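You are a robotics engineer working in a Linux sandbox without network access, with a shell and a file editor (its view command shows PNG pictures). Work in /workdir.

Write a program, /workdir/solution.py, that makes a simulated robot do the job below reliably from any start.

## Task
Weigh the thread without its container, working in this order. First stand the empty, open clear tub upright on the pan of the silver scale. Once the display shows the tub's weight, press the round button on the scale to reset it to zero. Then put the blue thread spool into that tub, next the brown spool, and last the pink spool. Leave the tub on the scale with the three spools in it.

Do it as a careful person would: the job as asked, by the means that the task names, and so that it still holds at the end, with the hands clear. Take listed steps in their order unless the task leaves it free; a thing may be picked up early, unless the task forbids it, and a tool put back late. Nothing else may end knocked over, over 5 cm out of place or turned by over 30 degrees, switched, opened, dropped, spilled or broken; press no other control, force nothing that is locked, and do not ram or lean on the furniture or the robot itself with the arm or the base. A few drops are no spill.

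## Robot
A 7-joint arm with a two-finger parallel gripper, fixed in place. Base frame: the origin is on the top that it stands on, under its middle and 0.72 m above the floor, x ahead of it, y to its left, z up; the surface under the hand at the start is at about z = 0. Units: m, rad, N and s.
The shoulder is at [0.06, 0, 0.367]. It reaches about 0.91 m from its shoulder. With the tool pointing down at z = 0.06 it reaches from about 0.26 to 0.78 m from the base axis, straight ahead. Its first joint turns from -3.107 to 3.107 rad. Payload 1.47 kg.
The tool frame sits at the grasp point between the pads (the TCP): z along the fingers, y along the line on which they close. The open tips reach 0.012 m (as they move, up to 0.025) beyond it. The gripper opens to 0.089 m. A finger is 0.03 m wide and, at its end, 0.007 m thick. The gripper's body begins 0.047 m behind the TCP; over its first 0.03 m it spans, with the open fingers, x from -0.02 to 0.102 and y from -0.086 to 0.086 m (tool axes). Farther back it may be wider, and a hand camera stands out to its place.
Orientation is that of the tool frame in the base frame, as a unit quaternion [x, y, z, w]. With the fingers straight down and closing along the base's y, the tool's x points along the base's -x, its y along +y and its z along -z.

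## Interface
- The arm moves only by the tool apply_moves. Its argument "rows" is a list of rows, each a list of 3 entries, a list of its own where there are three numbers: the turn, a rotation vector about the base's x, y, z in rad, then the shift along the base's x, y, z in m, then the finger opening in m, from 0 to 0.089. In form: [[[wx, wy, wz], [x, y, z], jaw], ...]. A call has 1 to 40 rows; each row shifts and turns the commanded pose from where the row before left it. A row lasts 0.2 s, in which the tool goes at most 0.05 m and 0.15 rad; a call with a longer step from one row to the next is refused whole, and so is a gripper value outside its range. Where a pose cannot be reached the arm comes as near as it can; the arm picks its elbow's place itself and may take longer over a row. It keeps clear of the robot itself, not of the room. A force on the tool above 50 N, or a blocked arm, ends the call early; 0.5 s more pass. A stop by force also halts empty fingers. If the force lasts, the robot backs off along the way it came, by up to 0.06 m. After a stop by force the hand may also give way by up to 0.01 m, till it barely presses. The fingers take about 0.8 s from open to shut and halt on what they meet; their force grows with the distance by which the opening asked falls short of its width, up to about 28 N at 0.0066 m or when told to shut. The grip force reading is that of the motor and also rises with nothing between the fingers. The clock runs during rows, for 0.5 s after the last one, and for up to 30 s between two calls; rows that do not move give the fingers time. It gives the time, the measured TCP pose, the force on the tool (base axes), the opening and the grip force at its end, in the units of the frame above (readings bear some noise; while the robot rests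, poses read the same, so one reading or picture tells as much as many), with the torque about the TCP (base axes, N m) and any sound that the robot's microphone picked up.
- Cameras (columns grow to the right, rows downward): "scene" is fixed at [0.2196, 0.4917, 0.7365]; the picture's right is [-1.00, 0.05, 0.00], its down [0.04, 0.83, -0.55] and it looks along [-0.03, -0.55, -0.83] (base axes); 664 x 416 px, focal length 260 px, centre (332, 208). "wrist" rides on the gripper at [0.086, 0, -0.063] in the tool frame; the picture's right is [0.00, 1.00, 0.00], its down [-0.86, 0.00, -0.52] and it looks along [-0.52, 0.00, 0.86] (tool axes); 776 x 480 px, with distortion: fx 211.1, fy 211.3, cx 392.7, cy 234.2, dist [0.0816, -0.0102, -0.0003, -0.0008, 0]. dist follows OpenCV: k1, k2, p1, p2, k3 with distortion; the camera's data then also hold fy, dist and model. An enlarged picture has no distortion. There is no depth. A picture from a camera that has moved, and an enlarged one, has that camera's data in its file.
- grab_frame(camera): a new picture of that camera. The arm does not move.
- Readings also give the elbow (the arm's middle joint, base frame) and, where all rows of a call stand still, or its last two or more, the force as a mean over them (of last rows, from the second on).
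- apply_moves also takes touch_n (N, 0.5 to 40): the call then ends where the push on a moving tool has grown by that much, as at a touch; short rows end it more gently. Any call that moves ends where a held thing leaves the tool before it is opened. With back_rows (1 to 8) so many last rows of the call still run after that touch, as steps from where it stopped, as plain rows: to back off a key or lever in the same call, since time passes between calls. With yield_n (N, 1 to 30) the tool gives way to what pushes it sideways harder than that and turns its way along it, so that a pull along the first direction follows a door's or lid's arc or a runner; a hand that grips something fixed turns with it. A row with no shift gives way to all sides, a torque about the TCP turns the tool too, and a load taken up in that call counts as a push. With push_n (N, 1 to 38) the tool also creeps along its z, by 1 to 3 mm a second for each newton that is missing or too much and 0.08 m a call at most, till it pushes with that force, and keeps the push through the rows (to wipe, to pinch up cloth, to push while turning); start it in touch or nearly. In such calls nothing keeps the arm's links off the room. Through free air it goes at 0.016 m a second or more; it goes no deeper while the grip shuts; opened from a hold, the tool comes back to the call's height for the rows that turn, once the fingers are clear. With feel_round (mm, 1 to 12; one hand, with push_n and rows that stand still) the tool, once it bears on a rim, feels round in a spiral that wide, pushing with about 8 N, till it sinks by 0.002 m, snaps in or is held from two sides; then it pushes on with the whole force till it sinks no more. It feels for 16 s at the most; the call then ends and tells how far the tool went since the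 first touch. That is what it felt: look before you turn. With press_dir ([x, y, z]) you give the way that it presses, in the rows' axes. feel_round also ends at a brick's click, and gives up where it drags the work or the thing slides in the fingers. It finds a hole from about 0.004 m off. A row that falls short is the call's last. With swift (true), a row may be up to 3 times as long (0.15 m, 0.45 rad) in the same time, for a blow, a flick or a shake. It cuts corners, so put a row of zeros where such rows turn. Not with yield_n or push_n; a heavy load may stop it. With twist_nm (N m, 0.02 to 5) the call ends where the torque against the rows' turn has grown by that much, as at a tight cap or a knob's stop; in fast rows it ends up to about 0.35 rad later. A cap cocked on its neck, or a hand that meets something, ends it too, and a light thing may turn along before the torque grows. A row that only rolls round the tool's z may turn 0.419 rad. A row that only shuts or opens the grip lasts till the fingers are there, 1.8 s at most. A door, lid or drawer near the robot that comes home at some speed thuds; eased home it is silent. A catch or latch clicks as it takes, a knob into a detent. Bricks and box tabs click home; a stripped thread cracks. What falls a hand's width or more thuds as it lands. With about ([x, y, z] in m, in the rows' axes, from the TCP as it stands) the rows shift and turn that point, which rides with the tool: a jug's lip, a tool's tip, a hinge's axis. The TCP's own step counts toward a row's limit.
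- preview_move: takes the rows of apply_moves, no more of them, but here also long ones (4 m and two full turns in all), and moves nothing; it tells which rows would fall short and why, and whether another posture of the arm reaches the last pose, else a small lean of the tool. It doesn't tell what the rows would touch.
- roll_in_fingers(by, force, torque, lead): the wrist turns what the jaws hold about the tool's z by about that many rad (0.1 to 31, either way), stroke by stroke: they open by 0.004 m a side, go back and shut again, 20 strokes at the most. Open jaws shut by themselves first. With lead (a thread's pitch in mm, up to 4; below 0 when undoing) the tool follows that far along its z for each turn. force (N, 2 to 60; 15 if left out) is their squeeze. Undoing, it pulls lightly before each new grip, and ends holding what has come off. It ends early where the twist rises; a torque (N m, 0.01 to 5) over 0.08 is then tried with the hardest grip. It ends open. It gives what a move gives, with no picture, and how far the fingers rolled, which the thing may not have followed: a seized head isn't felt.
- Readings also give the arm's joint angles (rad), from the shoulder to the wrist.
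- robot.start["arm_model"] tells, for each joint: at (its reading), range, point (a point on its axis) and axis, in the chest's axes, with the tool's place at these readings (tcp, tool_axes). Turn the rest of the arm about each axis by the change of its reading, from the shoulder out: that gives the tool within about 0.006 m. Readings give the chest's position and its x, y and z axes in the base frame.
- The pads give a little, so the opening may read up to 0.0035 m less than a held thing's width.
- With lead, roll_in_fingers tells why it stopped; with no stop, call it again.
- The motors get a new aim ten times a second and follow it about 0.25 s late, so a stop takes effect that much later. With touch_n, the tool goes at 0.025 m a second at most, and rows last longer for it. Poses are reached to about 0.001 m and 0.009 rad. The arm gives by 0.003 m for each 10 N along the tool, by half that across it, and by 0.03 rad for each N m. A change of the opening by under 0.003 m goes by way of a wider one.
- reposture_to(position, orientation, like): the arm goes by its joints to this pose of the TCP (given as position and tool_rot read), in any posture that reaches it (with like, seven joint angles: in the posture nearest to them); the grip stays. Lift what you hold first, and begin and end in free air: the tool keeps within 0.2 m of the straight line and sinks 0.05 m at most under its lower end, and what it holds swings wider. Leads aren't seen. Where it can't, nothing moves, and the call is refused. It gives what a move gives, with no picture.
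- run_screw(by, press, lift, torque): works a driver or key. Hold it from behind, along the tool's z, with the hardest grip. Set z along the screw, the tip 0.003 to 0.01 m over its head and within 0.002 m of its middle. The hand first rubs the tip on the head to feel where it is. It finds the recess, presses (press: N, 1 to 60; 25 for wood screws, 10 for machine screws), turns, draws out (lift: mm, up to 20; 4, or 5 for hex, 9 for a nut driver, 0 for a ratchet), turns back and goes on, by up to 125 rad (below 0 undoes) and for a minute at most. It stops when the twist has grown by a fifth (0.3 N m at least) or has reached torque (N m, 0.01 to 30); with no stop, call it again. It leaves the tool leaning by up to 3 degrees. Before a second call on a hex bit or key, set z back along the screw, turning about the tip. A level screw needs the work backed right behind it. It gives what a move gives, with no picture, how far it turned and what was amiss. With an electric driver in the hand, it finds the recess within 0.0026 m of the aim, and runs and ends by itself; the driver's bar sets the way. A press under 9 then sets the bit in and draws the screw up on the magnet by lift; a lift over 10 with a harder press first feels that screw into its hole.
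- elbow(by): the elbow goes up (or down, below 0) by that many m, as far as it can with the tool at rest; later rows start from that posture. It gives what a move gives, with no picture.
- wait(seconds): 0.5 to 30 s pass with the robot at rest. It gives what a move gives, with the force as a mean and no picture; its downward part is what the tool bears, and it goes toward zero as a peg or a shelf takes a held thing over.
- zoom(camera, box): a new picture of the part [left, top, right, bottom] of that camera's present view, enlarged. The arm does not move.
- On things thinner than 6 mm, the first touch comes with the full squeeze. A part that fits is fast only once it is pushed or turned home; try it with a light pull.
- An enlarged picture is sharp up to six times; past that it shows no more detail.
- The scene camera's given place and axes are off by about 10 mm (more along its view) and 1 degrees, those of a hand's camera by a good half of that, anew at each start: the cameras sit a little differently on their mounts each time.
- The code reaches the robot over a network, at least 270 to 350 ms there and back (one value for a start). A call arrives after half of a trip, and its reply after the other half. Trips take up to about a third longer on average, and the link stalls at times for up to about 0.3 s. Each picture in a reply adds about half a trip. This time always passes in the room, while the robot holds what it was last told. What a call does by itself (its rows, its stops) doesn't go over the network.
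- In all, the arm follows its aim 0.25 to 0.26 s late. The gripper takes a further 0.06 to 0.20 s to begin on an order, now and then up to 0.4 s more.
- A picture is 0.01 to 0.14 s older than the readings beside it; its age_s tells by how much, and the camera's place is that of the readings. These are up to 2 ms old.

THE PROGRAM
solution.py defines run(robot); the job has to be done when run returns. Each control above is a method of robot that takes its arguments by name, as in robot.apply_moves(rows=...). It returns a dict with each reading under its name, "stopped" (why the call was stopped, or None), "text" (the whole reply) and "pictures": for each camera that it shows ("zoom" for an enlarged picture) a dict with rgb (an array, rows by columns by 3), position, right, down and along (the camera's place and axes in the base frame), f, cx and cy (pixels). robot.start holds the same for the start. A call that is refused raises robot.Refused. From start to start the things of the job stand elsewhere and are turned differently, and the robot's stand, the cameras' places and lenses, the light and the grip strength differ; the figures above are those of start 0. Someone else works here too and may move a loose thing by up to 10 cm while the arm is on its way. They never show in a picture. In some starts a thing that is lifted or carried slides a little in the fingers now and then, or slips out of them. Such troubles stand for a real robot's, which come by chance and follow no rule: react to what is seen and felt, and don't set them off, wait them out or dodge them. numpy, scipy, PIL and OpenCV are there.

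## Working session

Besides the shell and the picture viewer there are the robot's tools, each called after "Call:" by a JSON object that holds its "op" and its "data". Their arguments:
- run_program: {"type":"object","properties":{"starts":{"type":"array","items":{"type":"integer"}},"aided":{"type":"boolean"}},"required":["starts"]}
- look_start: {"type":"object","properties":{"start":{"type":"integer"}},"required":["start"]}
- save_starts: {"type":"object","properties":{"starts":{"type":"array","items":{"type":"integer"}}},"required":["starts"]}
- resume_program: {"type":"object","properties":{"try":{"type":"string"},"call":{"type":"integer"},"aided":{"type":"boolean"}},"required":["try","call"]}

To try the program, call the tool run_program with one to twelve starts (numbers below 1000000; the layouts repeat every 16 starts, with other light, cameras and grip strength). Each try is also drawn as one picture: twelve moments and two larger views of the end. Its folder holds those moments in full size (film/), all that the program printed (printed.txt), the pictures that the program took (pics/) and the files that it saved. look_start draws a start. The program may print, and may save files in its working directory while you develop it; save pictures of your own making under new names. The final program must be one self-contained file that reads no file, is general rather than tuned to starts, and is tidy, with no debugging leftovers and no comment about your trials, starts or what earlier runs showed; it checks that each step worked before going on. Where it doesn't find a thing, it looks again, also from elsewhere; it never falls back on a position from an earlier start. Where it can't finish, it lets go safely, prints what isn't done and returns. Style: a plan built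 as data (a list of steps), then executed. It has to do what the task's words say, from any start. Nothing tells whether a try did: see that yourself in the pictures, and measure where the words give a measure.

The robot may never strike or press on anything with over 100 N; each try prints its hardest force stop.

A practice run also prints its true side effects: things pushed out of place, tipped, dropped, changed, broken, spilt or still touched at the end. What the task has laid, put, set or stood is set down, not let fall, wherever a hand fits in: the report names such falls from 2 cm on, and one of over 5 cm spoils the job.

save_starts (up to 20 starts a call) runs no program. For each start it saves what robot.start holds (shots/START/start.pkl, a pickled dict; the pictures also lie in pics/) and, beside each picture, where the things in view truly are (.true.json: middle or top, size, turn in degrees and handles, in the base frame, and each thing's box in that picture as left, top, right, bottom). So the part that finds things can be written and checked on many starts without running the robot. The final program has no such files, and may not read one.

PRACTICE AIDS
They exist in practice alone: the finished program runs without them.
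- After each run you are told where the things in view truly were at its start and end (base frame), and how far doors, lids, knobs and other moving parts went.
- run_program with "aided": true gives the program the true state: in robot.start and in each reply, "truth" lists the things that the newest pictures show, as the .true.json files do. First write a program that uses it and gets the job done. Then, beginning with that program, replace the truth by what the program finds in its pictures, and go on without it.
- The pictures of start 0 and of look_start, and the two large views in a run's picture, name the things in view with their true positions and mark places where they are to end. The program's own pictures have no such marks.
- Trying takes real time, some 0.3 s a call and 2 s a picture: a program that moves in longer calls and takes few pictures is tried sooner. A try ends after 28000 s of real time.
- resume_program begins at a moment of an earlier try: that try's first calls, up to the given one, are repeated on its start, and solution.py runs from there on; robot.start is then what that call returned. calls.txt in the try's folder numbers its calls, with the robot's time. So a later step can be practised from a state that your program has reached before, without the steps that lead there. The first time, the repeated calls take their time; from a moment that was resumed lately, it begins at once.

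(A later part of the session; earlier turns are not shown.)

```bash
cd /workdir && cat dev/p1.py; cat dev/wrap.py; cat dev/lg.py; cat dev/build.sh
```

```text
"""Weigh thread: tub onto the scale, tare, then the blue, brown and pink spool into the tub.

Things are found by fitting their outlines and colours to pictures from the hand camera,
which is first calibrated on the panel of the scale. Units are m, rad and N, in the base
frame; the table top is z = 0.
"""
from itertools import product
from typing import NamedTuple

import cv2
import numpy as np
from scipy import fft, ndimage
from scipy.optimize import least_squares
from scipy.spatial import ConvexHull
from scipy.spatial.transform import Rotation

# ------------------------------------------------------------------------------ geometry

UP = np.array([0.0, 0.0, 1.0])


class Pose(NamedTuple):
    """A frame, or a batch of frames: its origin, and its axes as columns."""

    position: np.ndarray
    axes: np.ndarray

    def __matmul__(self, other):
        shift = (self.axes @ other.position[..., None])[..., 0]
        return Pose(self.position + shift, self.axes @ other.axes)

    def inverse(self):
        back = np.swapaxes(self.axes, -1, -2)
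        return Pose(-(back @ self.position[..., None])[..., 0], back)

    def place(self, points):
        """Points of this frame, in the base frame."""
        return self.position[..., None, :] + points @ np.swapaxes(self.axes, -1, -2)

    def point(self, local):
        return self.position + self.axes @ local

    def local(self, points):
        return (points - self.position) @ self.axes

    def shifted(self, by):
        return Pose(self.position + by, self.axes)

    def raised_to(self, z):
        return self.shifted(max(0.0, z - self.position[2]) * UP)

    def pick(self, index):
        return Pose(self.position[index], self.axes[index])

    @property
    def yaw(self):
        return np.arctan2(self.axes[1, 0], self.axes[0, 0])

    @property
    def tilt(self):
        return np.arccos(min(1.0, abs(self.axes[2, 2])))


def batch(poses):
    return Pose(np.array([p.position for p in poses]), np.array([p.axes for p in poses]))


def unit(angle):
    return np.array([np.cos(angle), np.sin(angle), 0.0])


def wrap(angle):
    return (angle + np.pi) % (2 * np.pi) - np.pi


def turn(vector):
    return Rotation.from_rotvec(vector).as_matrix()


def at_height(point, z):
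    return np.array([point[0], point[1], z])


def apart(a, b):
    return np.linalg.norm(a[..., :2] - b[..., :2], axis=-1)


def level(position, yaw=0.0):
    return Pose(np.asarray(position, float), turn(yaw * UP))


def grid(centre, yaw, half_x, half_y, step):
    """Points of a level patch, laid out like a picture taken from above."""
    x = np.arange(-half_x, half_x + step / 2, step)[None, :, None]
    y = np.arange(half_y, -half_y - step / 2, -step)[:, None, None]
    return centre + x * unit(yaw) + y * unit(yaw + np.pi / 2)


def loop(half_x, half_y, corner, centre, count):
    """A level rounded rectangle as rows of a point and the tangent there."""
    angles = (np.arange(64) + 0.5) * np.pi / 32
    ring = np.c_[np.cos(angles), np.sin(angles)]
    ring = corner * ring + np.sign(ring) * [half_x - corner, half_y - corner]
    ring = np.c_[np.vstack([ring, ring[:1]]), np.zeros(65)]
    steps = np.diff(ring, axis=0)
    lengths = np.linalg.norm(steps, axis=1)
    along = np.r_[0, np.cumsum(lengths)]
    marks = (np.arange(count) + 0.5) * along[-1] / count
    i = np.searchsorted(along, marks) - 1
    tangents = steps[i] / lengths[i, None]
    return np.c_[ring[i] + tangents * (marks - along[i])[:, None] + centre, tangents]


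# ---------------------------------------------------------------------------- the things

# Tub frame: middle of its base, x along its length.
TUB_HEIGHT, TUB_FLOOR = 0.040, 0.0025
TUB_RIM = loop(0.0550, 0.0400, 0.015, (0, 0, 0.039), 96)
TUB_BODY = np.vstack([loop(0.0525, 0.0375, 0.013, (0, 0, 0.0315), 40),
                      loop(0.0462, 0.0312, 0.010, (0, 0, 0.001), 40),
                      loop(0.0433, 0.0283, 0.008, (0, 0, 0.0005), 16)])
TUB_OUTLINE = np.vstack([TUB_RIM, TUB_BODY])
LID_OUTLINE = loop(0.0575, 0.0425, 0.018, (0, 0, 0.0415), 96)

# Scale frame: middle of its top, x along the writing on its display.
SCALE_HALF, SCALE_HEIGHT = (0.085, 0.110), 0.018
PAN, PAN_HALF = np.array([0.0, 0.018, 0.0]), (0.073, 0.070)
DISPLAY = np.array([0.0, -0.0855, 0.0])
BUTTON, BUTTON_RADIUS = np.array([0.055, -0.0855, 0.003]), 0.009
SCALE_OUTLINE = np.vstack([loop(*SCALE_HALF, 0.018, (0, 0, 0), 160),
                           loop(0.030, 0.012, 0.001, DISPLAY, 32),
                           loop(*[BUTTON_RADIUS] * 3, at_height(BUTTON, 0), 32)])

# Spool frame: its middle, z along its axis.
SPOOL_RADIUS, SPOOL_HALF = 0.0138, 0.0215
THREAD_RADIUS, THREAD_HALF = 0.0122, 0.0178
SPOOL_FACE = np.vstack([loop(*[SPOOL_RADIUS] * 3, (0, 0, SPOOL_HALF - 0.0005), 32),
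                        loop(*[0.0032] * 3, (0, 0, SPOOL_HALF), 24)])
# Hue, least saturation and greatest brightness (relative to the surroundings) of thread.
THREADS = {"blue": (np.radians(124), 0.24, 1.6),
           "brown": (np.radians(-35), 0.17, 0.85),
           "pink": (np.radians(18), 0.20, 1.8)}

# ------------------------------------------------------------------------------ the hand

WIDE_OPEN = 0.089
FINGER_HALF_WIDTH = 0.0145


def tip_reach(gap):
    """How far the finger tips, which swing on links, stand beyond the TCP."""
    return np.sqrt(0.055 ** 2 - (gap / 2 - 0.009) ** 2) - 0.030


def hand_parts(gap, divisions=(2, 2, 2)):
    """Point clouds of the finger tips, fingers, links and body in the tool frame."""
    tip, pad = tip_reach(gap), gap / 2
    # Each part runs between two sections: half width in x, inner y, outer y, z.
    sections = [((FINGER_HALF_WIDTH, pad, pad + 0.007, tip),
                 (FINGER_HALF_WIDTH, pad, pad + 0.007, tip - 0.014)),
                ((FINGER_HALF_WIDTH, pad, pad + 0.012, tip - 0.014),
                 (FINGER_HALF_WIDTH, pad, pad + 0.014, tip - 0.038)),
                ((0.019, pad, pad + 0.028, tip - 0.038), (0.020, 0.005, 0.080, -0.050)),
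                ((0.036, 0.0, 0.086, -0.047), (0.036, 0.0, 0.086, -0.077))]
    u, v, w = np.array(list(product(*[np.linspace(0, 1, n) for n in divisions]))).T
    parts = []
    for (front, back), side in product(sections, (-1, 1)):
        half, inner, outer, z = np.outer(front, 1 - w) + np.outer(back, w)
        parts.append(np.c_[half * (2 * u - 1), side * (inner + (outer - inner) * v), z])
    return parts


# -------------------------------------------------------------------------------- seeing

def smooth(image, sigma):
    return cv2.GaussianBlur(image, (0, 0), max(float(sigma), 0.3))


def edge_field(rgb, valid, sigma):
    """Edge directions as doubled-angle vectors; faint edges count nearly as strong ones do."""
    image = smooth(np.sqrt(rgb.astype(np.float32) + 10), sigma)
    gx, gy = cv2.Sobel(image, -1, 1, 0), cv2.Sobel(image, -1, 0, 1)
    xx, yy, xy = (gx * gx).sum(-1), (gy * gy).sum(-1), (gx * gy).sum(-1)
    valid = cv2.erode(valid.astype(np.uint8), np.ones((5, 5))) > 0
    grain = float(np.median((xx + yy)[valid])) if valid.any() else 1.0
    weight = valid / (smooth(xx + yy, 1.5 * sigma) + 4 * grain + 1e-4)
    return np.dstack([(yy - xx) * weight, -2 * xy * weight])


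class View:
    """One picture from the hand camera, with the hand masked out."""

    def __init__(self, picture, tool, gap, mount):
        self.rgb = picture["rgb"]
        axes = np.array([picture[name] for name in ("right", "down", "along")]).T
        self.nominal = Pose(np.array(picture["position"]), axes)
        self.focal = np.array([picture["f"], picture.get("fy", picture["f"])])
        self.centre = np.array([picture["cx"], picture["cy"]]) - 0.5
        self.distortion = picture.get("dist", (0.0, 0.0))[:2]
        self.cache = {}
        self.remount(mount)
        hand = np.zeros(self.rgb.shape[:2], np.uint8)
        for part in hand_parts(gap):
            corners = self.project(tool.place(part)).astype(np.int32)
            cv2.fillConvexPoly(hand, cv2.convexHull(corners), 1)
        doubt = (0.001 if np.any(mount) else 0.006) / self.pixel_size(tool.position)
        self.valid = (cv2.distanceTransform(1 - hand, cv2.DIST_L2, 3) > doubt).astype(np.uint8)

    def remount(self, mount):
        """Correct the camera's pose by a shift and a turn in its own axes."""
        self.camera = self.nominal @ Pose(mount[:3], turn(mount[3:]))

    def project(self, points):
        local = self.camera.local(points)
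        flat = np.clip(local[..., :2] / np.maximum(local[..., 2:], 1e-3), -4, 4)
        if self.distortion[0]:
            r2 = np.minimum((flat ** 2).sum(-1, keepdims=True), 4.0)
            flat = flat * (1 + self.distortion[0] * r2 + self.distortion[1] * r2 ** 2)
        return self.centre + self.focal * flat

    def pixel_size(self, point):
        return max(self.camera.local(point)[2], 0.03) / self.focal[0]

    def sample(self, image, points):
        return cv2.remap(image, self.project(points).astype(np.float32), None, cv2.INTER_LINEAR)

    def from_above(self, points):
        """The picture as it would look on a level grid of points, and where it is seen."""
        step = np.linalg.norm(points[0, 1] - points[0, 0])
        blur = 0.4 * step / self.pixel_size(points.mean((0, 1)))
        rgb = smooth(self.rgb.astype(np.float32), min(blur, 3.0))
        return self.sample(rgb, points), self.sample(self.valid, points) > 0

    def edges(self, blur):
        if "edges" not in self.cache:
            self.cache["edges"] = edge_field(self.rgb, self.valid, 1.2)
        if blur not in self.cache:
            self.cache[blur] = smooth(self.cache["edges"], blur) * float(np.hypot(1, blur / 2))
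        return self.cache[blur]

    def thread(self, colour):
        """How much each pixel looks like thread of this colour, from 0 to 1."""
        if colour not in self.cache:
            hue, least, brightest = THREADS[colour]
            rgb = smooth(self.rgb.astype(np.float32), 0.7) + 8
            rgb /= np.median(rgb[self.valid > 0][::7], axis=0)
            chroma = np.log(rgb[..., 0] / rgb[..., 1]) + 1j * np.log(rgb[..., 2] / rgb[..., 1])
            in_hue = np.clip((0.46 - abs(wrap(np.angle(chroma) - hue))) / 0.16, 0, 1)
            vivid = np.clip((abs(chroma) / least - 0.75) * 2, 0, 1)
            mask = in_hue * vivid * (rgb.max(-1) < brightest) * self.valid
            self.cache[colour] = mask.astype(np.float32)
        return self.cache[colour]


def edge_support(view, outline, poses, blur):
    """For each pose, the mean agreement of the outline with edges, and the share in sight."""
    points = poses.place(outline[:, :3])
    pixels = view.project(points)
    dx, dy = np.moveaxis(view.project(poses.place(outline[:, :3] + 1e-3 * outline[:, 3:])) - pixels, -1, 0)
    pixels = pixels.astype(np.float32)
    blur = min(12, round(blur / view.pixel_size(poses.position[0])))
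    field = cv2.remap(view.edges(blur), pixels, None, cv2.INTER_LINEAR)
    agreement = field[..., 0] * (dx * dx - dy * dy) + field[..., 1] * 2 * dx * dy
    seen = cv2.remap(view.valid, pixels, None, cv2.INTER_NEAREST)
    return (agreement / (dx * dx + dy * dy + 1e-9)).mean(-1), seen.mean(-1)


def outline_score(views, outline, poses, blur):
    support, seen = np.mean([edge_support(v, outline, poses, blur) for v in views], axis=0)
    return support / np.maximum(seen, 0.6)


def refine(score, pose, shift, rotation, frame=np.eye(3), rounds=9):
    """Climb to the best pose nearby; shift and rotation give the spread along frame's axes."""
    random = np.random.default_rng(0)
    spread = np.r_[shift, rotation]
    count = 32 * np.count_nonzero(spread)
    mean, best, shape = np.zeros(6), np.zeros(6), np.diag(spread)
    for _ in range(rounds):
        steps = np.vstack([best, mean + random.standard_normal((count, len(shape))) @ shape])
        poses = Pose(pose.position + steps[:, :3] @ frame.T, turn(steps[:, 3:] @ frame.T) @ pose.axes)
        scores = score(poses)
        order = np.argsort(-scores)[:count // 7]
        shape = (steps[order] - mean) / np.sqrt(len(order))
        mean, best = steps[order].mean(0), steps[order[0]]
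    return poses.pick(order[0]), scores[order[0]]


def peaks(scores, radius, count):
    """Indices of the highest local maxima of a map."""
    found = np.argwhere((scores == ndimage.maximum_filter(scores, 2 * radius + 1)) & (scores > 0))
    return sorted(map(tuple, found), key=lambda index: -scores[index])[:count]


def search_outline(views, outline, centre, half, step, yaws, count):
    """The level poses in a square round centre at which the outline matches best."""
    points = grid(centre, 0.0, half, half, step)
    size = len(points)
    padded = (fft.next_fast_len(size + int(0.14 / step)),) * 2
    layers, seen = [], 0.0
    for z in np.unique(outline[:, 2]):
        ring, field = outline[outline[:, 2] == z], 0.0
        for view in views:
            rgb, valid = view.from_above(points + z * UP)
            field = field + smooth(edge_field(rgb, valid, 0.7), 0.7)
            seen = seen + valid * len(ring) / len(outline)
        layers.append((ring, fft.fft2(field[..., 0] + 1j * field[..., 1], padded)))
    scores = []
    for yaw in yaws:
        spectrum = 0.0
        for ring, field in layers:
            spots = (ring[:, 0] - 1j * ring[:, 1]) * np.exp(-1j * yaw) / step
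            tangents = (ring[:, 3] - 1j * ring[:, 4]) * np.exp(-1j * yaw)
            template = np.zeros(padded, np.complex64)
            np.add.at(template, tuple(np.rint([spots.imag, spots.real]).astype(int)), tangents ** 2)
            spectrum = spectrum + field * np.conj(fft.fft2(template))
        scores.append(fft.ifft2(spectrum).real[:size, :size])
    seen = ndimage.uniform_filter(seen, int(0.1 / step))
    best, which = np.max(scores, 0) / (seen + 0.5), np.argmax(scores, 0)
    return [level(points[i], yaws[which[i]]) for i in peaks(best, int(0.03 / step), count)]


def fit_level(views, outline, pose):
    """Settle a level pose onto the edges in the views."""
    for blur, spread in ((0.0015, 0.003), (0.0004, 0.001)):
        pose, score = refine(lambda poses: outline_score(views, outline, poses, blur),
                             pose, (spread, spread, 0), (0, 0, 15 * spread), rounds=6)
    return pose, score


def fit_leaning(views, outline, pose):
    """Settle a pose onto the edges when the thing may rest askew on something."""
    fits = []
    for lean in [np.zeros(3)] + [0.25 * unit(pose.yaw + k * np.pi / 2) for k in range(4)]:
        rim = Pose(pose.position + (TUB_HEIGHT + 0.005) * UP, turn(lean) @ pose.axes)
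        lowered = outline - np.r_[TUB_HEIGHT * UP, 0, 0, 0]
        for blur, spread in ((0.003, 0.006), (0.0012, 0.002), (0.0004, 0.0008)):
            rim, score = refine(lambda poses: outline_score(views, lowered, poses, blur),
                                rim, [spread] * 3, [20 * spread] * 3, rounds=7)
        fits.append((rim.shifted(-TUB_HEIGHT * rim.axes[:, 2]), score))
    return max(fits, key=lambda fit: fit[1])


def search_thread(views, colour, centre, half, count):
    """Places in a square round centre with a spool-sized patch of this thread's colour."""
    step = 0.002
    points = grid(centre, 0.0, half, half, step)
    votes = 0.0
    for view in views:
        mask = view.sample(view.thread(colour), points)
        patch = smooth(mask, 0.008 / step) - 2 * smooth(mask, 0.03 / step)
        votes = votes + np.sqrt(np.maximum(patch - 0.03, 0))
    return [points[i] for i in peaks(smooth(votes, 2), int(0.025 / step), count)]


def spool_scorer(views, colour, centre):
    """A function that rates spool poses near centre by thread colour and by end face."""
    patches = []
    for view in views:
        sight = centre - view.camera.position
        across = np.linalg.svd(sight[None])[2][1:]
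        marks = np.linspace(-0.036, 0.036, 37)
        points = centre + marks[:, None, None] * across[0] + marks[None, :, None] * across[1]
        seen = view.sample(view.valid, points) > 0
        rays = points[seen] - view.camera.position
        rays /= np.linalg.norm(rays, axis=1, keepdims=True)
        patches.append((view, rays.T, view.sample(view.thread(colour), points)[seen]))

    def rate(poses, blur):
        shared, either, faces = 0.0, 20.0, []
        for view, rays, mask in patches:
            eye = view.camera.position - poses.position
            facing = np.sign((eye * poses.axes[..., 2]).sum(-1))[:, None, None]
            axes = poses.axes * facing
            cover = thread_cover(eye, axes[..., 2], rays)
            shared = shared + cover @ mask
            either = either + cover @ (1 - mask) + mask.sum()
            faces.append(outline_score([view], SPOOL_FACE, Pose(poses.position, axes), blur))
        return shared / either, np.mean(faces, axis=0)

    return rate


def thread_cover(eye, axis, rays):
    """For each spool and ray, how fully the ray meets thread that the near flange leaves free."""
    eye, axis, rays = (a.astype(np.float32) for a in (eye, axis, rays))
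    height = (eye * axis).sum(-1, keepdims=True)
    eye = eye - height * axis
    climb = axis @ rays
    slope = np.sqrt(np.maximum(1 - climb ** 2, 1e-6))
    nearest = -(eye @ rays) / slope ** 2
    miss2 = np.maximum((eye ** 2).sum(-1, keepdims=True) - (nearest * slope) ** 2, 0)
    entry = nearest - np.sqrt(np.maximum(THREAD_RADIUS ** 2 - miss2, 0)) / slope
    flange = nearest - np.sqrt(np.maximum(SPOOL_RADIUS ** 2 - miss2, 0)) / slope
    margin = np.minimum(height + entry * climb + THREAD_HALF, THREAD_HALF - height - flange * climb)
    margin = np.minimum(margin * slope, THREAD_RADIUS - np.sqrt(miss2))
    return np.clip(0.5 + margin / 0.002, 0, 1)


def fit_spool(views, colour, pose, shift, rotation, frame=np.eye(3)):
    """Settle a spool's pose; also gives how well its thread and its end face match."""
    rate = spool_scorer(views, colour, pose.position)
    for blur, weight, share in ((0.0015, 0.5, 1.0), (0.0005, 1.0, 0.25)):
        pose, _ = refine(lambda poses: np.dot((1, weight), rate(poses, blur)), pose,
                         np.multiply(shift, share), np.multiply(rotation, share), frame, rounds=7)
    thread, face = rate(batch([pose]), 0.0005)
    return pose, thread[0], face[0]


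def find_button(view, scale):
    """The middle of the letter on the round button near its expected place, and the match."""
    step = 0.0003
    x, y, _ = np.moveaxis(grid(np.zeros(3), 0.0, 0.0105, 0.0105, step), -1, 0)
    letter = (abs(x) < 0.001) & (abs(y) < 0.0047) | (abs(x) < 0.004) & (abs(y - 0.0038) < 0.0009)
    pattern = smooth((letter + 0.5 * (np.hypot(x, y) > BUTTON_RADIUS)).astype(np.float32), 1.2)
    points = grid(scale.point(BUTTON), scale.yaw, 0.04, 0.04, step)
    grey = view.from_above(points)[0].mean(-1)
    matches = cv2.matchTemplate(np.log(grey + 10), pattern, cv2.TM_CCOEFF_NORMED)
    seen = cv2.matchTemplate(view.sample(view.valid, points), np.ones(x.shape, np.uint8), cv2.TM_CCORR)
    _, match, _, (column, row) = cv2.minMaxLoc(matches * (seen > 0.9 * x.size))
    window = np.s_[row:row + len(x), column:column + len(x)]
    face = np.hypot(x, y) < 0.8 * BUTTON_RADIUS
    bright = cv2.morphologyEx(grey, cv2.MORPH_TOPHAT, np.ones((13, 13)))[window] + 1e-3
    weights = face * np.clip(bright / np.percentile(bright[face], 92) - 0.3, 0, 0.4)
    return np.average(points[window].reshape(-1, 3), 0, weights.ravel()), match


def find_characters(view, button, yaw):
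    """Masks of the characters on the display, from left to right, and their grid."""
    points = grid(button + turn(yaw * UP) @ (DISPLAY - BUTTON), yaw, 0.027, 0.0102, 0.0003)
    grey = smooth(view.from_above(points)[0][..., 1], 0.8)
    shade = grey / cv2.morphologyEx(grey + 1, cv2.MORPH_CLOSE, np.ones((17, 17)))
    labels, count = ndimage.label(shade < min(0.85, (1 + np.percentile(shade, 3)) / 2))
    masks = [labels == i for i in range(1, count + 1) if 200 < np.sum(labels == i) < 4000]
    return sorted(masks, key=lambda mask: np.nonzero(mask)[1].mean()), points


def shows_zero(characters):
    """True for one narrow digit with a tall hole, followed by the unit."""
    if len(characters) != 2:
        return False
    digit = characters[0]
    hole = ndimage.binary_fill_holes(digit) & ~digit
    height, width = digit.any(1).sum(), digit.any(0).sum()
    return width < height and ndimage.label(hole.any(1))[1] == 1 and hole.any(1).sum() > 0.5 * height


def solve_mount(views, landmarks):
    """The camera correction under which all views agree on the landmarks, and the misfit."""
    pixels = [view.project(points) for view, points in zip(views, landmarks)]
    first = np.mean(landmarks, axis=0)

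    def misses(values):
        points = first + np.c_[values[6:].reshape(-1, 2), np.zeros(len(first))]
        rows = [values[:3] / 0.005, values[3:6] / 0.01]
        for view, seen in zip(views, pixels):
            view.remount(values[:6])
            rows.append(((view.project(points) - seen) / view.focal / 0.001).ravel())
        return np.concatenate(rows)

    result = least_squares(misses, np.zeros(6 + 2 * len(first)), x_scale=0.01)
    return result.x[:6], np.sqrt(np.mean(misses(result.x)[6:] ** 2))


# ---- development logging
import pickle as _pk, time as _tm, traceback as _tb, builtins as _bi
np.set_printoptions(precision=4, suppress=True, linewidth=200)
_OUT = open('out.txt', 'w'); _LOG = []; _T = {'truth': []}
def _w(*a): _OUT.write(' '.join(str(x) for x in a) + '\n'); _OUT.flush()
def print(*a): _w('PRINT', *a)
def _s(x):
    if isinstance(x, Pose): return f'<{x.position} y{np.degrees(x.yaw):.0f} t{np.degrees(x.tilt):.0f}>' if x.position.ndim == 1 else '<batch>'
    if isinstance(x, (tuple, list)): return '(' + ', '.join(_s(i) for i in x[:5]) + ')'
    if isinstance(x, np.ndarray): return str(x) if x.size < 8 else f'arr{x.shape}'
    if isinstance(x, (float, np.floating)): return f'{x:.3f}'
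    if isinstance(x, View): return f'V{getattr(x, "idx", "")}'
    return '' if isinstance(x, (Job, Arm)) else str(x)[:80]
def _err(p, tub):
    c = [t for t in _T['truth'] if t['name'] == ('sorting tub' if tub else 'thread spool')]
    if not c or p is None: return ''
    q = p.point(0.02 * UP) if tub else p.position
    t = min(c, key=lambda t: np.linalg.norm(q - t['centre']))
    return f"ERR {((q - t['centre']) * 1000).round(1)} tilt {t['tilt']}"
def _trace(owner, name, extra=None):
    f = owner[name] if isinstance(owner, dict) else getattr(owner, name)
    def g(*a, **k):
        t0 = _tm.process_time()
        try: r = f(*a, **k)
        except Setback as e: _w(' !', name, e); raise
        _w(' #', name, _s([x for x in a if not isinstance(x, (Job, Arm))][:3]), '->', _s(r), extra(a, r) if extra else '', f'{_tm.process_time() - t0:.1f}s'); return r
    if isinstance(owner, dict): owner[name] = g
    else: setattr(owner, name, g)
for _n in ('fit_level', 'fit_leaning', 'fit_spool', 'find_button', 'solve_mount', 'shows_zero'): _trace(globals(), _n)
for _n in ('suspects', 'choose_places', 'touch_down', 'spool_grasp', 'tub_grasp', 'free_spots', 'stand_on_table', 'attempt', 'inspect'): _trace(Job, _n)
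_trace(Job, 'recognise_tub', lambda a, r: _err(r, True)); _trace(Job, 'recognise_spool', lambda a, r: _err(r, False))
_trace(Job, 'follow', lambda a, r: _err(a[0].things[a[1]], a[1] == 'tub'))
_trace(Job, 'measure_in_hand', lambda a, r: _s(a[0].in_hand) + _err(a[0].arm.tool @ a[0].in_hand, False))
_view = Arm.view
def _v(self, picture):
    v = _view(self, picture); v.idx = len(_LOG)
    _LOG.append(dict(tag='/'.join(f.name for f in _tb.extract_stack()[-6:-1] if f.name != 'g'), pic=dict(picture, rgb=cv2.imencode('.png', picture['rgb'])[1]), truth=_T['truth'], pose=tuple(self.tool), gap=self.gap, mount=self.mount))
    return v
Arm.view = _v
class _Robot:
    def __init__(self, r): self.r = r; self.start = r.start; self.Refused = r.Refused
    def __getattr__(self, n):
        def f(**k):
            r = getattr(self.r, n)(**k)
            if r.get('pictures') and 'truth' in r: _T['truth'] = r['truth']
            if 'position' in r: _w(n[:5], r['t'], len(k.get('rows', [])), k.get('touch_n', ''), r['position'], np.degrees(tool_angles(Rotation.from_quat(r['tool_rot']).as_matrix())).round(), r['finger_gap'], r['grasp_force'], np.round(r['joint angles'], 1), (r['stopped'] or '')[:50], [(a, r[a]) for a in r if a not in self.start and a != 'truth' and not a.startswith(('joints allow', 'stopped', 'mean f'))] or '')
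            elif n == 'preview_move': _w('preview', r['text'][:200])
            return r
        return f
_run = run
def run(robot):
    try: _run(_Robot(robot))
    finally: _pk.dump(_LOG, open('log.pkl', 'wb'))
import pickle,cv2,numpy as np,sys,glob
sys.path.insert(0,'/workdir/dev'); sys.path.insert(0,'/workdir')
from mont import mont
np.set_printoptions(precision=4,suppress=True,linewidth=200)
def load(d,tags=None):
    L=pickle.load(open(d+'/log.pkl','rb'))
    for i,e in enumerate(L): e['i']=i
    L=[e for e in L if tags is None or e['tag'] in tags]
    for e in L: e['pic']['rgb']=cv2.imdecode(e['pic']['rgb'],1)
    return L
def tr(e,n): return [t for t in e['truth'] if t['name']==n]
#!/bin/bash
cd /workdir
cat dev/p1.py dev/p2.py > dev/sol.py
if [ "$1" = final ]; then cp dev/sol.py solution.py; else cat dev/sol.py dev/wrap.py $1 > solution.py; fi
python3 -m py_compile solution.py
```

```bash
cd /workdir && sed -n 195,300p runs/005_start13/out.txt | cut -c1-220
```

```text
 # fit_spool ((V29, V30), brown, <[0.5988 0.2377 0.025 ] y-45 t90>) -> (<[0.6092 0.2489 0.0081] y-83 t87>, 0.534, 0.722)  0.1s
 # recognise_spool (brown, (V29, V30), [0.5168 0.1537 0.0215]) -> <[0.6047 0.2474 0.0215] y0 t0> ERR [-0.3  0.4 -0.5] tilt 0 0.5s
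 # fit_spool ((V29, V30), pink, <[0.4496 0.0591 0.0218] y0 t0>) -> (<[0.4497 0.0594 0.0218] y0 t0>, 0.775, 0.638)  0.1s
 # fit_spool ((V29, V30), pink, <[0.4588 0.0657 0.025 ] y0 t0>) -> (<[0.4495 0.0592 0.0215] y0 t0>, 0.764, 0.638)  0.0s
 # fit_spool ((V29, V30), pink, <[0.4588 0.0657 0.025 ] y0 t90>) -> (<[ 0.4438  0.0494 -0.0029] y26 t69>, 0.536, 0.487)  0.1s
 # fit_spool ((V29, V30), pink, <[0.4588 0.0657 0.025 ] y45 t90>) -> (<[0.4598 0.059  0.0179] y61 t87>, 0.432, 0.879)  0.1s
 # fit_spool ((V29, V30), pink, <[0.4588 0.0657 0.025 ] y15 t90>) -> (<[0.4583 0.0568 0.0156] y62 t87>, 0.445, 0.857)  0.1s
 # fit_spool ((V29, V30), pink, <[0.4588 0.0657 0.025 ] y-45 t90>) -> (<[0.4473 0.0583 0.0119] y-73 t56>, 0.519, 0.637)  0.1s
 # recognise_spool (pink, (V29, V30), [0.5168 0.1537 0.0215]) -> <[0.4495 0.0592 0.0215] y0 t0> ERR [ 1.5  1.2 -0.5] tilt 0 0.5s
 # inspect (blue, [0.5168 0.1537 0.0215]) -> {'brown', 'blue', 'pink'}  1.3s
preview every row is in reach
 # spool_grasp (blue) -> (<[0.5189 0.0761 0.0437] y9 t0>, 0.052)  0.1s
apply 175.7 9  [0.5191, 0.0754, 0.075] [ 9.  0. -0.] 0.0523 0.1 [-0.3  0.5  0.4  2.2 -0.5  0.5  0.3]  
 # fit_spool ((V31), blue, <[0.5189 0.0761 0.0214] y0 t0>) -> (<[0.5194 0.0762 0.0214] y0 t0>, 0.696, 1.180)  0.1s
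 # follow (blue) -> [0.0005 0.0002 0.    ] ERR [ 1.4  1.2 -0.6] tilt 0 0.1s
apply 177.8 3  [0.5197, 0.076, 0.0752] [9. 0. 0.] 0.0523 0.1 [-0.3  0.5  0.4  2.2 -0.4  0.5  0.3]  
apply 181.4 13 2.5 [0.5194, 0.0763, 0.0436] [9. 0. 0.] 0.0523 0.1 [-0.2  0.6  0.3  2.2 -0.5  0.4  0.4]  
 # fit_spool ((V32), blue, <[0.5194 0.0762 0.0214] y0 t0>) -> (<[0.5196 0.0763 0.0214] y0 t0>, 0.710, 1.070)  0.1s
 # follow (blue) -> [0.0002 0.0001 0.    ] ERR [ 1.6  1.3 -0.6] tilt 0 0.1s
apply 184.2 2  [0.5195, 0.0763, 0.0439] [9. 0. 0.] 0.0279 19.5 [-0.2  0.6  0.3  2.2 -0.5  0.4  0.4]  
apply 186.3 6  [0.5192, 0.0754, 0.1178] [9. 0. 0.] 0.0279 19.8 [-0.3  0.4  0.5  2.3 -0.3  0.6  0.2]  
apply 189.4 11  [0.3815, 0.1957, 0.1171] [42. -0. -0.] 0.0279 19.4 [-0.2  0.2  0.7  2.6 -0.4  0.4  0.1]  
 # fit_level ((V33), arr(192, 6), <[0.3348 0.2474 0.018 ] y42 t0>) -> (<[0.3343 0.2467 0.018 ] y41 t0>, 0.966)  0.0s
 # follow (tub) -> [-0.0005 -0.0006  0.    ] ERR [-0.7  1.7 -0. ] tilt 0 0.1s
 # fit_spool ((V34), blue, <[0.3815 0.1956 0.0946] y33 t0>) -> (<[0.3799 0.1952 0.0937] y33 t3>, 0.758, 1.104)  0.1s
 # fit_spool ((V34), blue, <[0.3815 0.1956 0.0946] y31 t29>) -> (<[0.3796 0.195  0.0934] y33 t3>, 0.758, 1.106)  0.0s
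 # fit_spool ((V34), blue, <[0.3815 0.1956 0.0946] y31 t28>) -> (<[0.379  0.197  0.0985] y31 t33>, 0.433, 1.442)  0.0s
 # measure_in_hand () -> None <[0.0001 0.0001 0.0225] y9 t0>ERR [ 0.5  0.6 -0.4] tilt 0 0.2s
 # choose_places () -> ([-0.027  0.     0.   ], [-0.0305  0.      0.    ])  0.3s
apply 193.0 6  [0.3138, 0.2285, 0.1182] [41.  0.  0.] 0.0279 20.3 [-0.2  0.1  0.9  2.7 -0.2  0.4  0.2]  
apply 196.9 15 2.0 [0.3141, 0.229, 0.0705] [41.  0. -0.] 0.0279 19.2 [ 0.1  0.3  0.5  2.7 -0.7  0.3  0.5]  
 # fit_spool ((V35), blue, <[0.3143 0.2289 0.048 ] y31 t0>) -> (<[0.3121 0.2281 0.0462] y31 t1>, 0.748, 0.968)  0.1s
 # fit_spool ((V35), blue, <[0.3143 0.2289 0.048 ] y30 t29>) -> (<[0.3124 0.2284 0.0464] y31 t1>, 0.743, 0.974)  0.0s
 # fit_spool ((V35), blue, <[0.3143 0.2289 0.048 ] y30 t29>) -> (<[0.296  0.2118 0.0149] y26 t54>, 0.547, 0.859)  0.0s
 # measure_in_hand () -> None <[0.0001 0.0001 0.0225] y9 t0>ERR [1.3 0.9 0. ] tilt 0 0.2s
apply 199.5 4 3.0 [0.3111, 0.2267, 0.0683] [41. -0. -0.] 0.0279 19.6 [ 0.1  0.3  0.5  2.7 -0.7  0.3  0.5]  
apply 201.5 12 2.0 [0.3117, 0.2265, 0.0635] [41. -0.  0.] 0.0279 19.7 [ 0.1  0.3  0.5  2.7 -0.7  0.2  0.5] stopped in row 6: the force on the tool changed by 
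 # touch_down (<[0.3113 0.2267 0.0645] y41 t0>) -> -0.001  0.0s
apply 203.0 2  [0.3117, 0.2265, 0.0634] [41. -0.  0.] 0.0362 0.0 [ 0.1  0.3  0.5  2.7 -0.7  0.2  0.5]  
apply 205.4 8  [0.3107, 0.2267, 0.1257] [41. -0.  0.] 0.0361 0.1 [-0.2  0.   0.9  2.7 -0.1  0.4  0.1]  
apply 207.1 4  [0.3537, 0.1891, 0.1502] [33.  0.  0.] 0.0361 0.1 [-0.3 -0.1  0.9  2.7  0.1  0.5 -0.1]  
apply 209.5 5  [0.2794, 0.2716, 0.1502] [51.  0.  0.] 0.0361 0.0 [-0.1 -0.1  1.   2.7  0.1  0.5 -0.1]  
 # fit_spool ((V36, V37), blue, <[0.3117 0.2265 0.041 ] y32 t0>) -> (<[0.3108 0.2267 0.041 ] y32 t0>, 0.723, 1.287)  0.1s
 # recognise_spool (blue, (V36, V37), [0.3343 0.2467 0.018 ]) -> <[0.3108 0.2267 0.041 ] y32 t0> ERR [ 0.8  1.7 -1. ] tilt 0 0.1s
 # recognise_spool (brown, (V36, V37), [0.3343 0.2467 0.018 ]) -> None  0.1s
 # recognise_spool (pink, (V36, V37), [0.3343 0.2467 0.018 ]) -> None  0.1s
 # fit_level ((V36, V37), arr(192, 6), <[0.4418 0.3117 0.    ] y138 t0>) -> (<[0.436  0.3183 0.    ] y138 t0>, 0.420)  0.0s
 # fit_level ((V36, V37), arr(192, 6), <[0.2588 0.0837 0.    ] y144 t0>) -> (<[0.2586 0.0845 0.    ] y143 t0>, 0.727)  0.0s
 # fit_level ((V36, V37), arr(192, 6), <[0.3293 0.2412 0.    ] y42 t0>) -> (<[0.3296 0.2426 0.    ] y43 t0>, 0.471)  0.0s
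 # fit_level ((V36, V37), arr(192, 6), <[0.3353 0.2487 0.018 ] y42 t0>) -> (<[0.3348 0.2476 0.018 ] y42 t0>, 0.910)  0.0s
 # fit_level ((V36, V37), arr(192, 6), <[0.4208 0.3312 0.018 ] y138 t0>) -> (<[0.4207 0.3309 0.018 ] y138 t0>, 0.432)  0.0s
 # fit_level ((V36, V37), arr(192, 6), <[0.2723 0.0957 0.018 ] y144 t0>) -> (<[0.2714 0.0955 0.018 ] y142 t0>, 0.440)  0.0s
 # fit_level ((V36, V37), arr(192, 6), <[0.3348 0.2476 0.018 ] y42 t0>) -> (<[0.3338 0.2452 0.018 ] y43 t0>, 0.724)  0.0s
 # recognise_tub ((V36, V37), [0.3343 0.2467 0.018 ], 0.150) -> <[0.3348 0.2476 0.018 ] y42 t0> ERR [-0.2  2.6  0. ] tilt 0 0.8s
 # inspect (blue, [0.3343 0.2467 0.018 ]) -> {'tub', 'blue'}  1.1s
 # attempt ((put the blue spool into the tub, <function Job.add_spool at 0x7fdaa3173ce0>, (blue), 8, True)) -> True  6.2s
apply 214.6 12  [0.6077, 0.1886, 0.1496] [19.  9. -0.] 0.0361 0.0 [-0.2  0.6  0.5  1.9 -0.5  0.6  0.3]  
apply 217.0 5  [0.5613, 0.2889, 0.1508] [30.  9.  0.] 0.0361 0.0 [-0.   0.6  0.6  1.9 -0.5  0.6  0.4]  
 # fit_spool ((V38, V39), blue, <[0.6587 0.3974 0.025 ] y0 t0>) -> (<[0.6534 0.3875 0.063 ] y0 t0>, 0.392, 0.080)  0.1s
 # fit_spool ((V38, V39), blue, <[0.6587 0.3974 0.025 ] y0 t90>) -> (<[0.6493 0.4088 0.0323] y53 t74>, 0.416, 0.552)  0.1s
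 # fit_spool ((V38, V39), blue, <[0.6587 0.3974 0.025 ] y45 t90>) -> (<[0.6491 0.4149 0.0299] y109 t65>, 0.418, 0.608)  0.1s
 # fit_spool ((V38, V39), blue, <[0.6587 0.3974 0.025 ] y15 t90>) -> (<[0.646  0.3985 0.041 ] y-88 t89>, 0.303, 0.884)  0.1s
 # fit_spool ((V38, V39), blue, <[0.6587 0.3974 0.025 ] y-45 t90>) -> (<[0.6452 0.4091 0.0312] y-86 t90>, 0.317, 0.841)  0.1s
 # recognise_spool (blue, (V38, V39), [0.6047 0.2474 0.0215]) -> <[0.646  0.3985 0.041 ] y-88 t89> ERR [ 41.  151.5  19. ] tilt 0 0.5s
 # fit_spool ((V38, V39), brown, <[0.6047 0.2474 0.0215] y0 t0>) -> (<[0.6054 0.2478 0.0215] y0 t0>, 0.352, 1.187)  0.1s
 # fit_spool ((V38, V39), brown, <[0.6147 0.2414 0.025 ] y0 t0>) -> (<[0.6052 0.2477 0.0204] y0 t0>, 0.356, 1.242)  0.0s
 # fit_spool ((V38, V39), brown, <[0.6147 0.2414 0.025 ] y0 t90>) -> (<[ 0.6     0.249  -0.0115] y-27 t79>, 0.127, 0.793)  0.1s
 # fit_spool ((V38, V39), brown, <[0.6147 0.2414 0.025 ] y45 t90>) -> (<[ 0.6006  0.2481 -0.0218] y158 t80>, 0.136, 0.772)  0.1s
 # fit_spool ((V38, V39), brown, <[0.6147 0.2414 0.025 ] y15 t90>) -> (<[ 0.5997  0.2483 -0.0232] y-91 t80>, 0.137, 0.775)  0.1s
 # fit_spool ((V38, V39), brown, <[0.6147 0.2414 0.025 ] y-45 t90>) -> (<[ 0.6     0.2483 -0.0237] y-90 t80>, 0.137, 0.775)  0.1s
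 # recognise_spool (brown, (V38, V39), [0.6047 0.2474 0.0215]) -> <[0.6052 0.2477 0.0204] y0 t0> ERR [ 0.2  0.7 -1.6] tilt 0 0.5s
 # recognise_spool (pink, (V38, V39), [0.6047 0.2474 0.0215]) -> None  0.1s
 # inspect (brown, [0.6047 0.2474 0.0215]) -> {'brown', 'blue'}  1.1s
preview every row is in reach
 # spool_grasp (brown) -> (<[0.6052 0.2477 0.0427] y24 t0>, 0.052)  0.1s
apply 221.3 7  [0.6041, 0.2464, 0.0747] [24. -0. -0.] 0.0518 0.0 [ 0.   0.9  0.5  1.6 -0.5  0.8  0.3]  
 # fit_spool ((V40), brown, <[0.6052 0.2477 0.0204] y0 t0>) -> (<[0.6052 0.2481 0.0204] y0 t0>, 0.678, 1.119)  0.1s
 # follow (brown) -> [0.     0.0004 0.    ] ERR [ 0.2  1.1 -1.6] tilt 0 0.1s
apply 223.5 3  [0.6047, 0.2475, 0.0747] [24. -0. -0.] 0.0518 0.1 [ 0.   0.9  0.5  1.6 -0.5  0.8  0.3]  
apply 227.1 13 2.5 [0.6054, 0.2499, 0.0424] [24. -0. -0.] 0.0518 0.2 [ 0.   0.9  0.5  1.6 -0.6  0.7  0.3]  
 # fit_spool ((V41), brown, <[0.6052 0.2481 0.0204] y0 t0>) -> (<[0.605  0.2478 0.0204] y0 t0>, 0.707, 1.019)  0.1s
 # follow (brown) -> [-0.0002 -0.0002  0.    ] ERR [-0.   0.8 -1.6] tilt 0 0.1s
apply 230.0 2  [0.6054, 0.2499, 0.0426] [24. -0. -0.] 0.0271 19.5 [ 0.   0.9  0.5  1.6 -0.6  0.7  0.3]  
apply 232.1 6  [0.6048, 0.25, 0.1181] [24. -0. -0.] 0.0271 19.2 [ 0.   0.8  0.5  1.6 -0.5  0.8  0.3]  
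apply 235.4 12  [0.3821, 0.1965, 0.1172] [42. -0.  0.] 0.0271 19.2 [-0.3  0.2  0.8  2.6 -0.4  0.4  0.1]  
 # fit_level ((V42), arr(192, 6), <[0.3348 0.2476 0.018 ] y42 t0>) -> (<[0.335  0.2476 0.018 ] y42 t0>, 0.888)  0.1s
 # follow (tub) -> [ 0.0002 -0.      0.    ] ERR [-0.   2.6  0. ] tilt 0 0.1s
 # fit_spool ((V43), brown, <[0.3822 0.1945 0.095 ] y17 t0>) -> (<[0.3802 0.1959 0.0957] y17 t3>, 0.765, 1.055)  0.1s
 # fit_spool ((V43), brown, <[0.3822 0.1945 0.095 ] y15 t29>) -> (<[0.3788 0.1949 0.0946] y17 t3>, 0.776, 1.041)  0.0s
 # fit_spool ((V43), brown, <[0.3822 0.1945 0.095 ] y14 t29>) -> (<[0.3734 0.1847 0.0752] y12 t37>, 0.474, 0.950)  0.0s
 # measure_in_hand () -> None <[-0.0035 -0.0009  0.0227] y24 t3>ERR [-2.2 -0.1 -1.4] tilt 0 0.2s
 # choose_places () -> ([-0.027  0.     0.   ], [-0.0305  0.      0.    ])  0.3s
apply 239.1 6  [0.3171, 0.2299, 0.1194] [43.  3. -0.] 0.0271 20.0 [-0.3  0.1  0.9  2.7 -0.2  0.3  0.2]  
apply 241.1 15 2.0 [0.317, 0.2296, 0.1057] [42.  3.  0.] 0.0271 19.7 [-0.2  0.2  0.8  2.7 -0.4  0.3  0.3] stopped in row 6: the force on the tool changed by 
 # fit_spool ((V44), brown, <[0.3146 0.2288 0.0829] y18 t0>) -> (<[0.3136 0.228  0.0821] y18 t2>, 0.763, 0.984)  0.1s
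 # fit_spool ((V44), brown, <[0.3146 0.2288 0.0829] y15 t29>) -> (<[0.3134 0.2278 0.082 ] y18 t2>, 0.764, 0.983)  0.0s
 # fit_spool ((V44), brown, <[0.3146 0.2288 0.0829] y15 t29>) -> (<[0.3173 0.2297 0.0734] y11 t40>, 0.463, 0.872)  0.0s
 # measure_in_hand () -> None <[-0.0035 -0.0009  0.0227] y24 t3>ERR [-1.4  0.8 -2.1] tilt 0 0.2s
PRINT put the brown spool into the tub: the spool met something above the tub's floor
apply 247.1 22  [0.6051, 0.2509, 0.0676] [25.  0. -1.] 0.0271 19.2 [ 0.   0.9  0.5  1.6 -0.6  0.8  0.3]  
apply 250.0 10 2.0 [0.6057, 0.2498, 0.0471] [24. -0.  0.] 0.0271 19.7 [ 0.   0.9  0.5  1.6 -0.6  0.7  0.3]  
apply 252.0 13 2.0 [0.6059, 0.2495, 0.0433] [24. -0.  0.] 0.0271 19.3 [ 0.   0.9  0.5  1.6 -0.6  0.7  0.3] stopped in row 6: the force on the tool changed by 
 # touch_down (<[0.6054 0.2499 0.0426] y24 t0>) -> 0.001  0.0s
apply 253.7 2  [0.6058, 0.2495, 0.0432] [24. -0.  0.] 0.0415 0.0 [ 0.   0.9  0.5  1.6 -0.6  0.7  0.3]  
apply 256.4 9  [0.6058, 0.2495, 0.125] [24. -0.  0.] 0.0415 0.0 [ 0.   0.8  0.5  1.6 -0.5  0.9  0.3]  
apply 257.5 1  [0.6058, 0.2495, 0.1247] [24. -0.  0.] 0.0415 0.0 [ 0.   0.8  0.5  1.6 -0.5  0.9  0.3]  
```

```bash
cd /workdir && sed -n 685,760p runs/005_start13/out.txt | grep -v "fit_level\|blue, <\|pink, <" | cut -c1-200
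```

```text
apply 577.5 7  [0.5958, 0.2548, 0.0757] [26.  0.  0.] 0.0516 0.1 [ 0.4  0.8  0.1  1.7 -0.1  0.7  0. ]  
 # fit_spool ((V94), brown, <[0.5959 0.2541 0.0204] y0 t0>) -> (<[0.5958 0.2546 0.0204] y0 t0>, 0.697, 1.099)  0.1s
 # follow (brown) -> [-0.      0.0005  0.    ] ERR [ 0.8  1.6 -1.6] tilt 0 0.1s
apply 579.6 3  [0.5962, 0.2538, 0.0757] [25.  0. -0.] 0.0516 0.1 [ 0.4  0.8  0.1  1.7 -0.1  0.7  0. ]  
apply 583.3 14 2.5 [0.5962, 0.2547, 0.0414] [25. -0. -0.] 0.0516 0.0 [ 0.4  0.9  0.   1.7 -0.1  0.6  0. ]  
 # fit_spool ((V95), brown, <[0.5958 0.2546 0.0204] y0 t0>) -> (<[0.5952 0.2544 0.0204] y0 t0>, 0.716, 1.020)  0.1s
 # follow (brown) -> [-0.0007 -0.0003  0.    ] ERR [ 0.2  1.4 -1.6] tilt 0 0.1s
apply 586.1 2  [0.5963, 0.2548, 0.0416] [25. -0. -0.] 0.0274 20.0 [ 0.4  0.9  0.   1.7 -0.1  0.6  0. ]  
apply 588.9 6  [0.5959, 0.2556, 0.1171] [25. -0. -0.] 0.0189 0.1 [ 0.4  0.7  0.1  1.7 -0.1  0.8  0. ] stopped in row 6: the held thing left the tool; th 
PRINT put the brown spool into the tub: it slipped out of the fingers
apply 590.4 3  [0.5961, 0.2554, 0.1254] [25. -0. -0.] 0.0189 0.1 [ 0.4  0.7  0.1  1.7 -0.1  0.8  0. ]  
apply 592.4 2  [0.596, 0.2553, 0.125] [25. -0. -0.] 0.0885 0.0 [ 0.4  0.7  0.1  1.7 -0.1  0.8  0. ]  
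apply 594.4 6  [0.5956, 0.2558, 0.2499] [25. -0. -0.] 0.0885 0.1 [ 0.4  0.5  0.1  1.6 -0.   1.   0. ]  
preview every row is in reach
apply 597.0 7  [0.5186, 0.1417, 0.3393] [25. -0. -0.] 0.0885 0.0 [ 0.3  0.   0.   2.  -0.   1.1 -0.1]  
repos 598.3 0  [0.5188, 0.1423, 0.3404] [17. -0. -0.] 0.0885 0.0 [ 0.3  0.   0.   2.  -0.   1.1 -0. ]  
apply 601.0 9  [0.353, 0.1898, 0.1495] [33. -0.  0.] 0.0885 0.1 [ 0.4 -0.   0.2  2.7  0.   0.5 -0. ]  
apply 603.4 5  [0.2796, 0.2722, 0.1507] [51.  0.  0.] 0.0885 0.1 [ 0.6 -0.   0.3  2.7  0.   0.5 -0. ]  
 # recognise_spool (blue, (V96, V97), [0.3352 0.2473 0.018 ]) -> <[0.3113 0.2259 0.0407] y0 t0> ERR [ 0.3  0.9 -1.3] tilt 0 0.2s
 # recognise_spool (brown, (V96, V97), [0.3352 0.2473 0.018 ]) -> None  0.1s
 # recognise_spool (pink, (V96, V97), [0.3352 0.2473 0.018 ]) -> None  0.1s
 # recognise_tub ((V96, V97), [0.3352 0.2473 0.018 ], 0.150) -> <[0.3352 0.247  0.018 ] y42 t0> ERR [0.2 2.  0. ] tilt 0 0.8s
 # inspect (tub, [0.3352 0.2473 0.018 ]) -> {'tub', 'blue'}  1.1s
apply 608.3 12  [0.6014, 0.1951, 0.1493] [20.  9. -0.] 0.0885 0.1 [ 0.3  0.5  0.   2.  -0.   0.5  0. ]  
apply 610.7 5  [0.5499, 0.2954, 0.1499] [31.  9.  0.] 0.0885 0.0 [ 0.5  0.5  0.1  2.  -0.1  0.5  0.1]  
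 # recognise_spool (blue, (V98, V99), [0.5959 0.2556 0.0215]) -> <[0.6422 0.4224 0.0334] y69 t75> ERR [ 47.2 168.4  11.4] tilt 0 0.4s
 # fit_spool ((V98, V99), brown, <[0.5959 0.2556 0.0215] y0 t0>) -> (<[0.596  0.2554 0.0215] y0 t0>, 0.365, 1.108)  0.1s
 # fit_spool ((V98, V99), brown, <[0.6059 0.2496 0.025 ] y0 t0>) -> (<[0.5958 0.2552 0.0205] y0 t0>, 0.372, 1.162)  0.0s
 # fit_spool ((V98, V99), brown, <[0.6059 0.2496 0.025 ] y0 t90>) -> (<[ 0.591   0.2569 -0.0127] y-30 t79>, 0.135, 0.765)  0.1s
 # fit_spool ((V98, V99), brown, <[0.6059 0.2496 0.025 ] y45 t90>) -> (<[ 0.5934  0.2581 -0.0153] y155 t81>, 0.139, 0.771)  0.1s
 # fit_spool ((V98, V99), brown, <[0.6059 0.2496 0.025 ] y15 t90>) -> (<[ 0.5912  0.2552 -0.0276] y-85 t80>, 0.144, 0.765)  0.1s
 # fit_spool ((V98, V99), brown, <[0.6059 0.2496 0.025 ] y-45 t90>) -> (<[ 0.5917  0.2542 -0.0272] y-77 t80>, 0.142, 0.757)  0.1s
 # recognise_spool (brown, (V98, V99), [0.5959 0.2556 0.0215]) -> <[0.5958 0.2552 0.0205] y0 t0> ERR [ 0.8  1.2 -1.5] tilt 0 0.5s
 # recognise_spool (pink, (V98, V99), [0.5959 0.2556 0.0215]) -> None  0.1s
 # inspect (brown, [0.5959 0.2556 0.0215]) -> {'brown', 'blue'}  1.0s
preview every row is in reach
 # spool_grasp (brown) -> (<[0.5958 0.2552 0.0427] y25 t0>, 0.052)  0.1s
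apply 615.0 7  [0.5971, 0.256, 0.0756] [26. -0.  0.] 0.0518 0.1 [ 0.4  0.8  0.1  1.7 -0.1  0.7  0. ]  
 # fit_spool ((V100), brown, <[0.5958 0.2552 0.0205] y0 t0>) -> (<[0.5957 0.2555 0.0205] y0 t0>, 0.687, 1.122)  0.1s
 # follow (brown) -> [-0.0001  0.0003  0.    ] ERR [ 0.7  1.5 -1.5] tilt 0 0.1s
apply 617.3 3  [0.5959, 0.2559, 0.0759] [26. -0.  0.] 0.0518 0.0 [ 0.4  0.8  0.1  1.7 -0.1  0.7  0. ]  
apply 620.9 14 2.5 [0.5957, 0.2555, 0.0415] [26. -0. -0.] 0.0518 0.1 [ 0.4  0.8  0.   1.7 -0.1  0.6  0. ]  
 # fit_spool ((V101), brown, <[0.5957 0.2555 0.0205] y0 t0>) -> (<[0.5954 0.2556 0.0205] y0 t0>, 0.715, 1.031)  0.1s
 # follow (brown) -> [-0.0003  0.0001  0.    ] ERR [ 0.4  1.6 -1.5] tilt 0 0.1s
apply 624.1 2  [0.5958, 0.2555, 0.0416] [26. -0. -0.] 0.027 19.8 [ 0.4  0.8  0.   1.7 -0.1  0.6  0. ]  
apply 626.3 6  [0.5953, 0.2555, 0.1175] [26. -0. -0.] 0.027 19.4 [ 0.4  0.7  0.1  1.7 -0.1  0.8  0. ]  
apply 629.5 12  [0.3822, 0.1939, 0.116] [41.  0. -0.] 0.027 19.3 [ 0.4  0.2  0.2  2.6 -0.1  0.4 -0.1]  
 # follow (tub) -> [-0.0007 -0.0012  0.    ] ERR [-0.5  0.8  0. ] tilt 0 0.1s
 # fit_spool ((V103), brown, <[0.3818 0.1939 0.0949] y16 t0>) -> (<[0.3809 0.1935 0.0944] y16 t3>, 0.755, 1.101)  0.1s
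 # fit_spool ((V103), brown, <[0.3818 0.1939 0.0949] y13 t28>) -> (<[0.3811 0.1936 0.0947] y16 t3>, 0.756, 1.099)  0.0s
 # fit_spool ((V103), brown, <[0.3818 0.1939 0.0949] y13 t29>) -> (<[0.3832 0.1938 0.0852] y11 t38>, 0.478, 1.078)  0.0s
 # measure_in_hand () -> None <[-0.0003 -0.0003  0.0211] y26 t0>ERR [-0.2  0.9 -1.1] tilt 0 0.2s
 # choose_places () -> ([-0.027  0.     0.   ], [-0.0305  0.      0.    ])  0.3s
apply 633.2 6  [0.3151, 0.2273, 0.1174] [43.  0.  0.] 0.027 19.8 [ 0.5  0.1  0.3  2.7 -0.   0.4 -0. ]  
apply 635.2 15 2.0 [0.315, 0.2277, 0.1048] [43.  0.  0.] 0.027 19.4 [ 0.5  0.1  0.2  2.7 -0.1  0.3  0. ] stopped in row 6: the force on the tool changed by 
 # fit_spool ((V104), brown, <[0.3145 0.2278 0.0837] y18 t1>) -> (<[0.3129 0.2267 0.0825] y18 t3>, 0.755, 1.011)  0.1s
 # fit_spool ((V104), brown, <[0.3145 0.2278 0.0837] y15 t28>) -> (<[0.3135 0.2272 0.083 ] y18 t3>, 0.742, 1.029)  0.0s
 # fit_spool ((V104), brown, <[0.3145 0.2278 0.0837] y15 t29>) -> (<[0.2894 0.2049 0.0441] y6 t51>, 0.507, 0.998)  0.0s
 # measure_in_hand () -> None <[-0.0003 -0.0003  0.0211] y26 t0>ERR [ 0.5  0.8 -1.3] tilt 1 0.2s
PRINT put the brown spool into the tub: the spool met something above the tub's floor
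 # attempt ((put the brown spool into the tub, <function Job.add_spool at 0x7fdaa3173ce0>, (brown), 8, True)) -> False  24.8s
PRINT Not done: put the brown spool into the tub; put the pink spool into the tub; check the result
```

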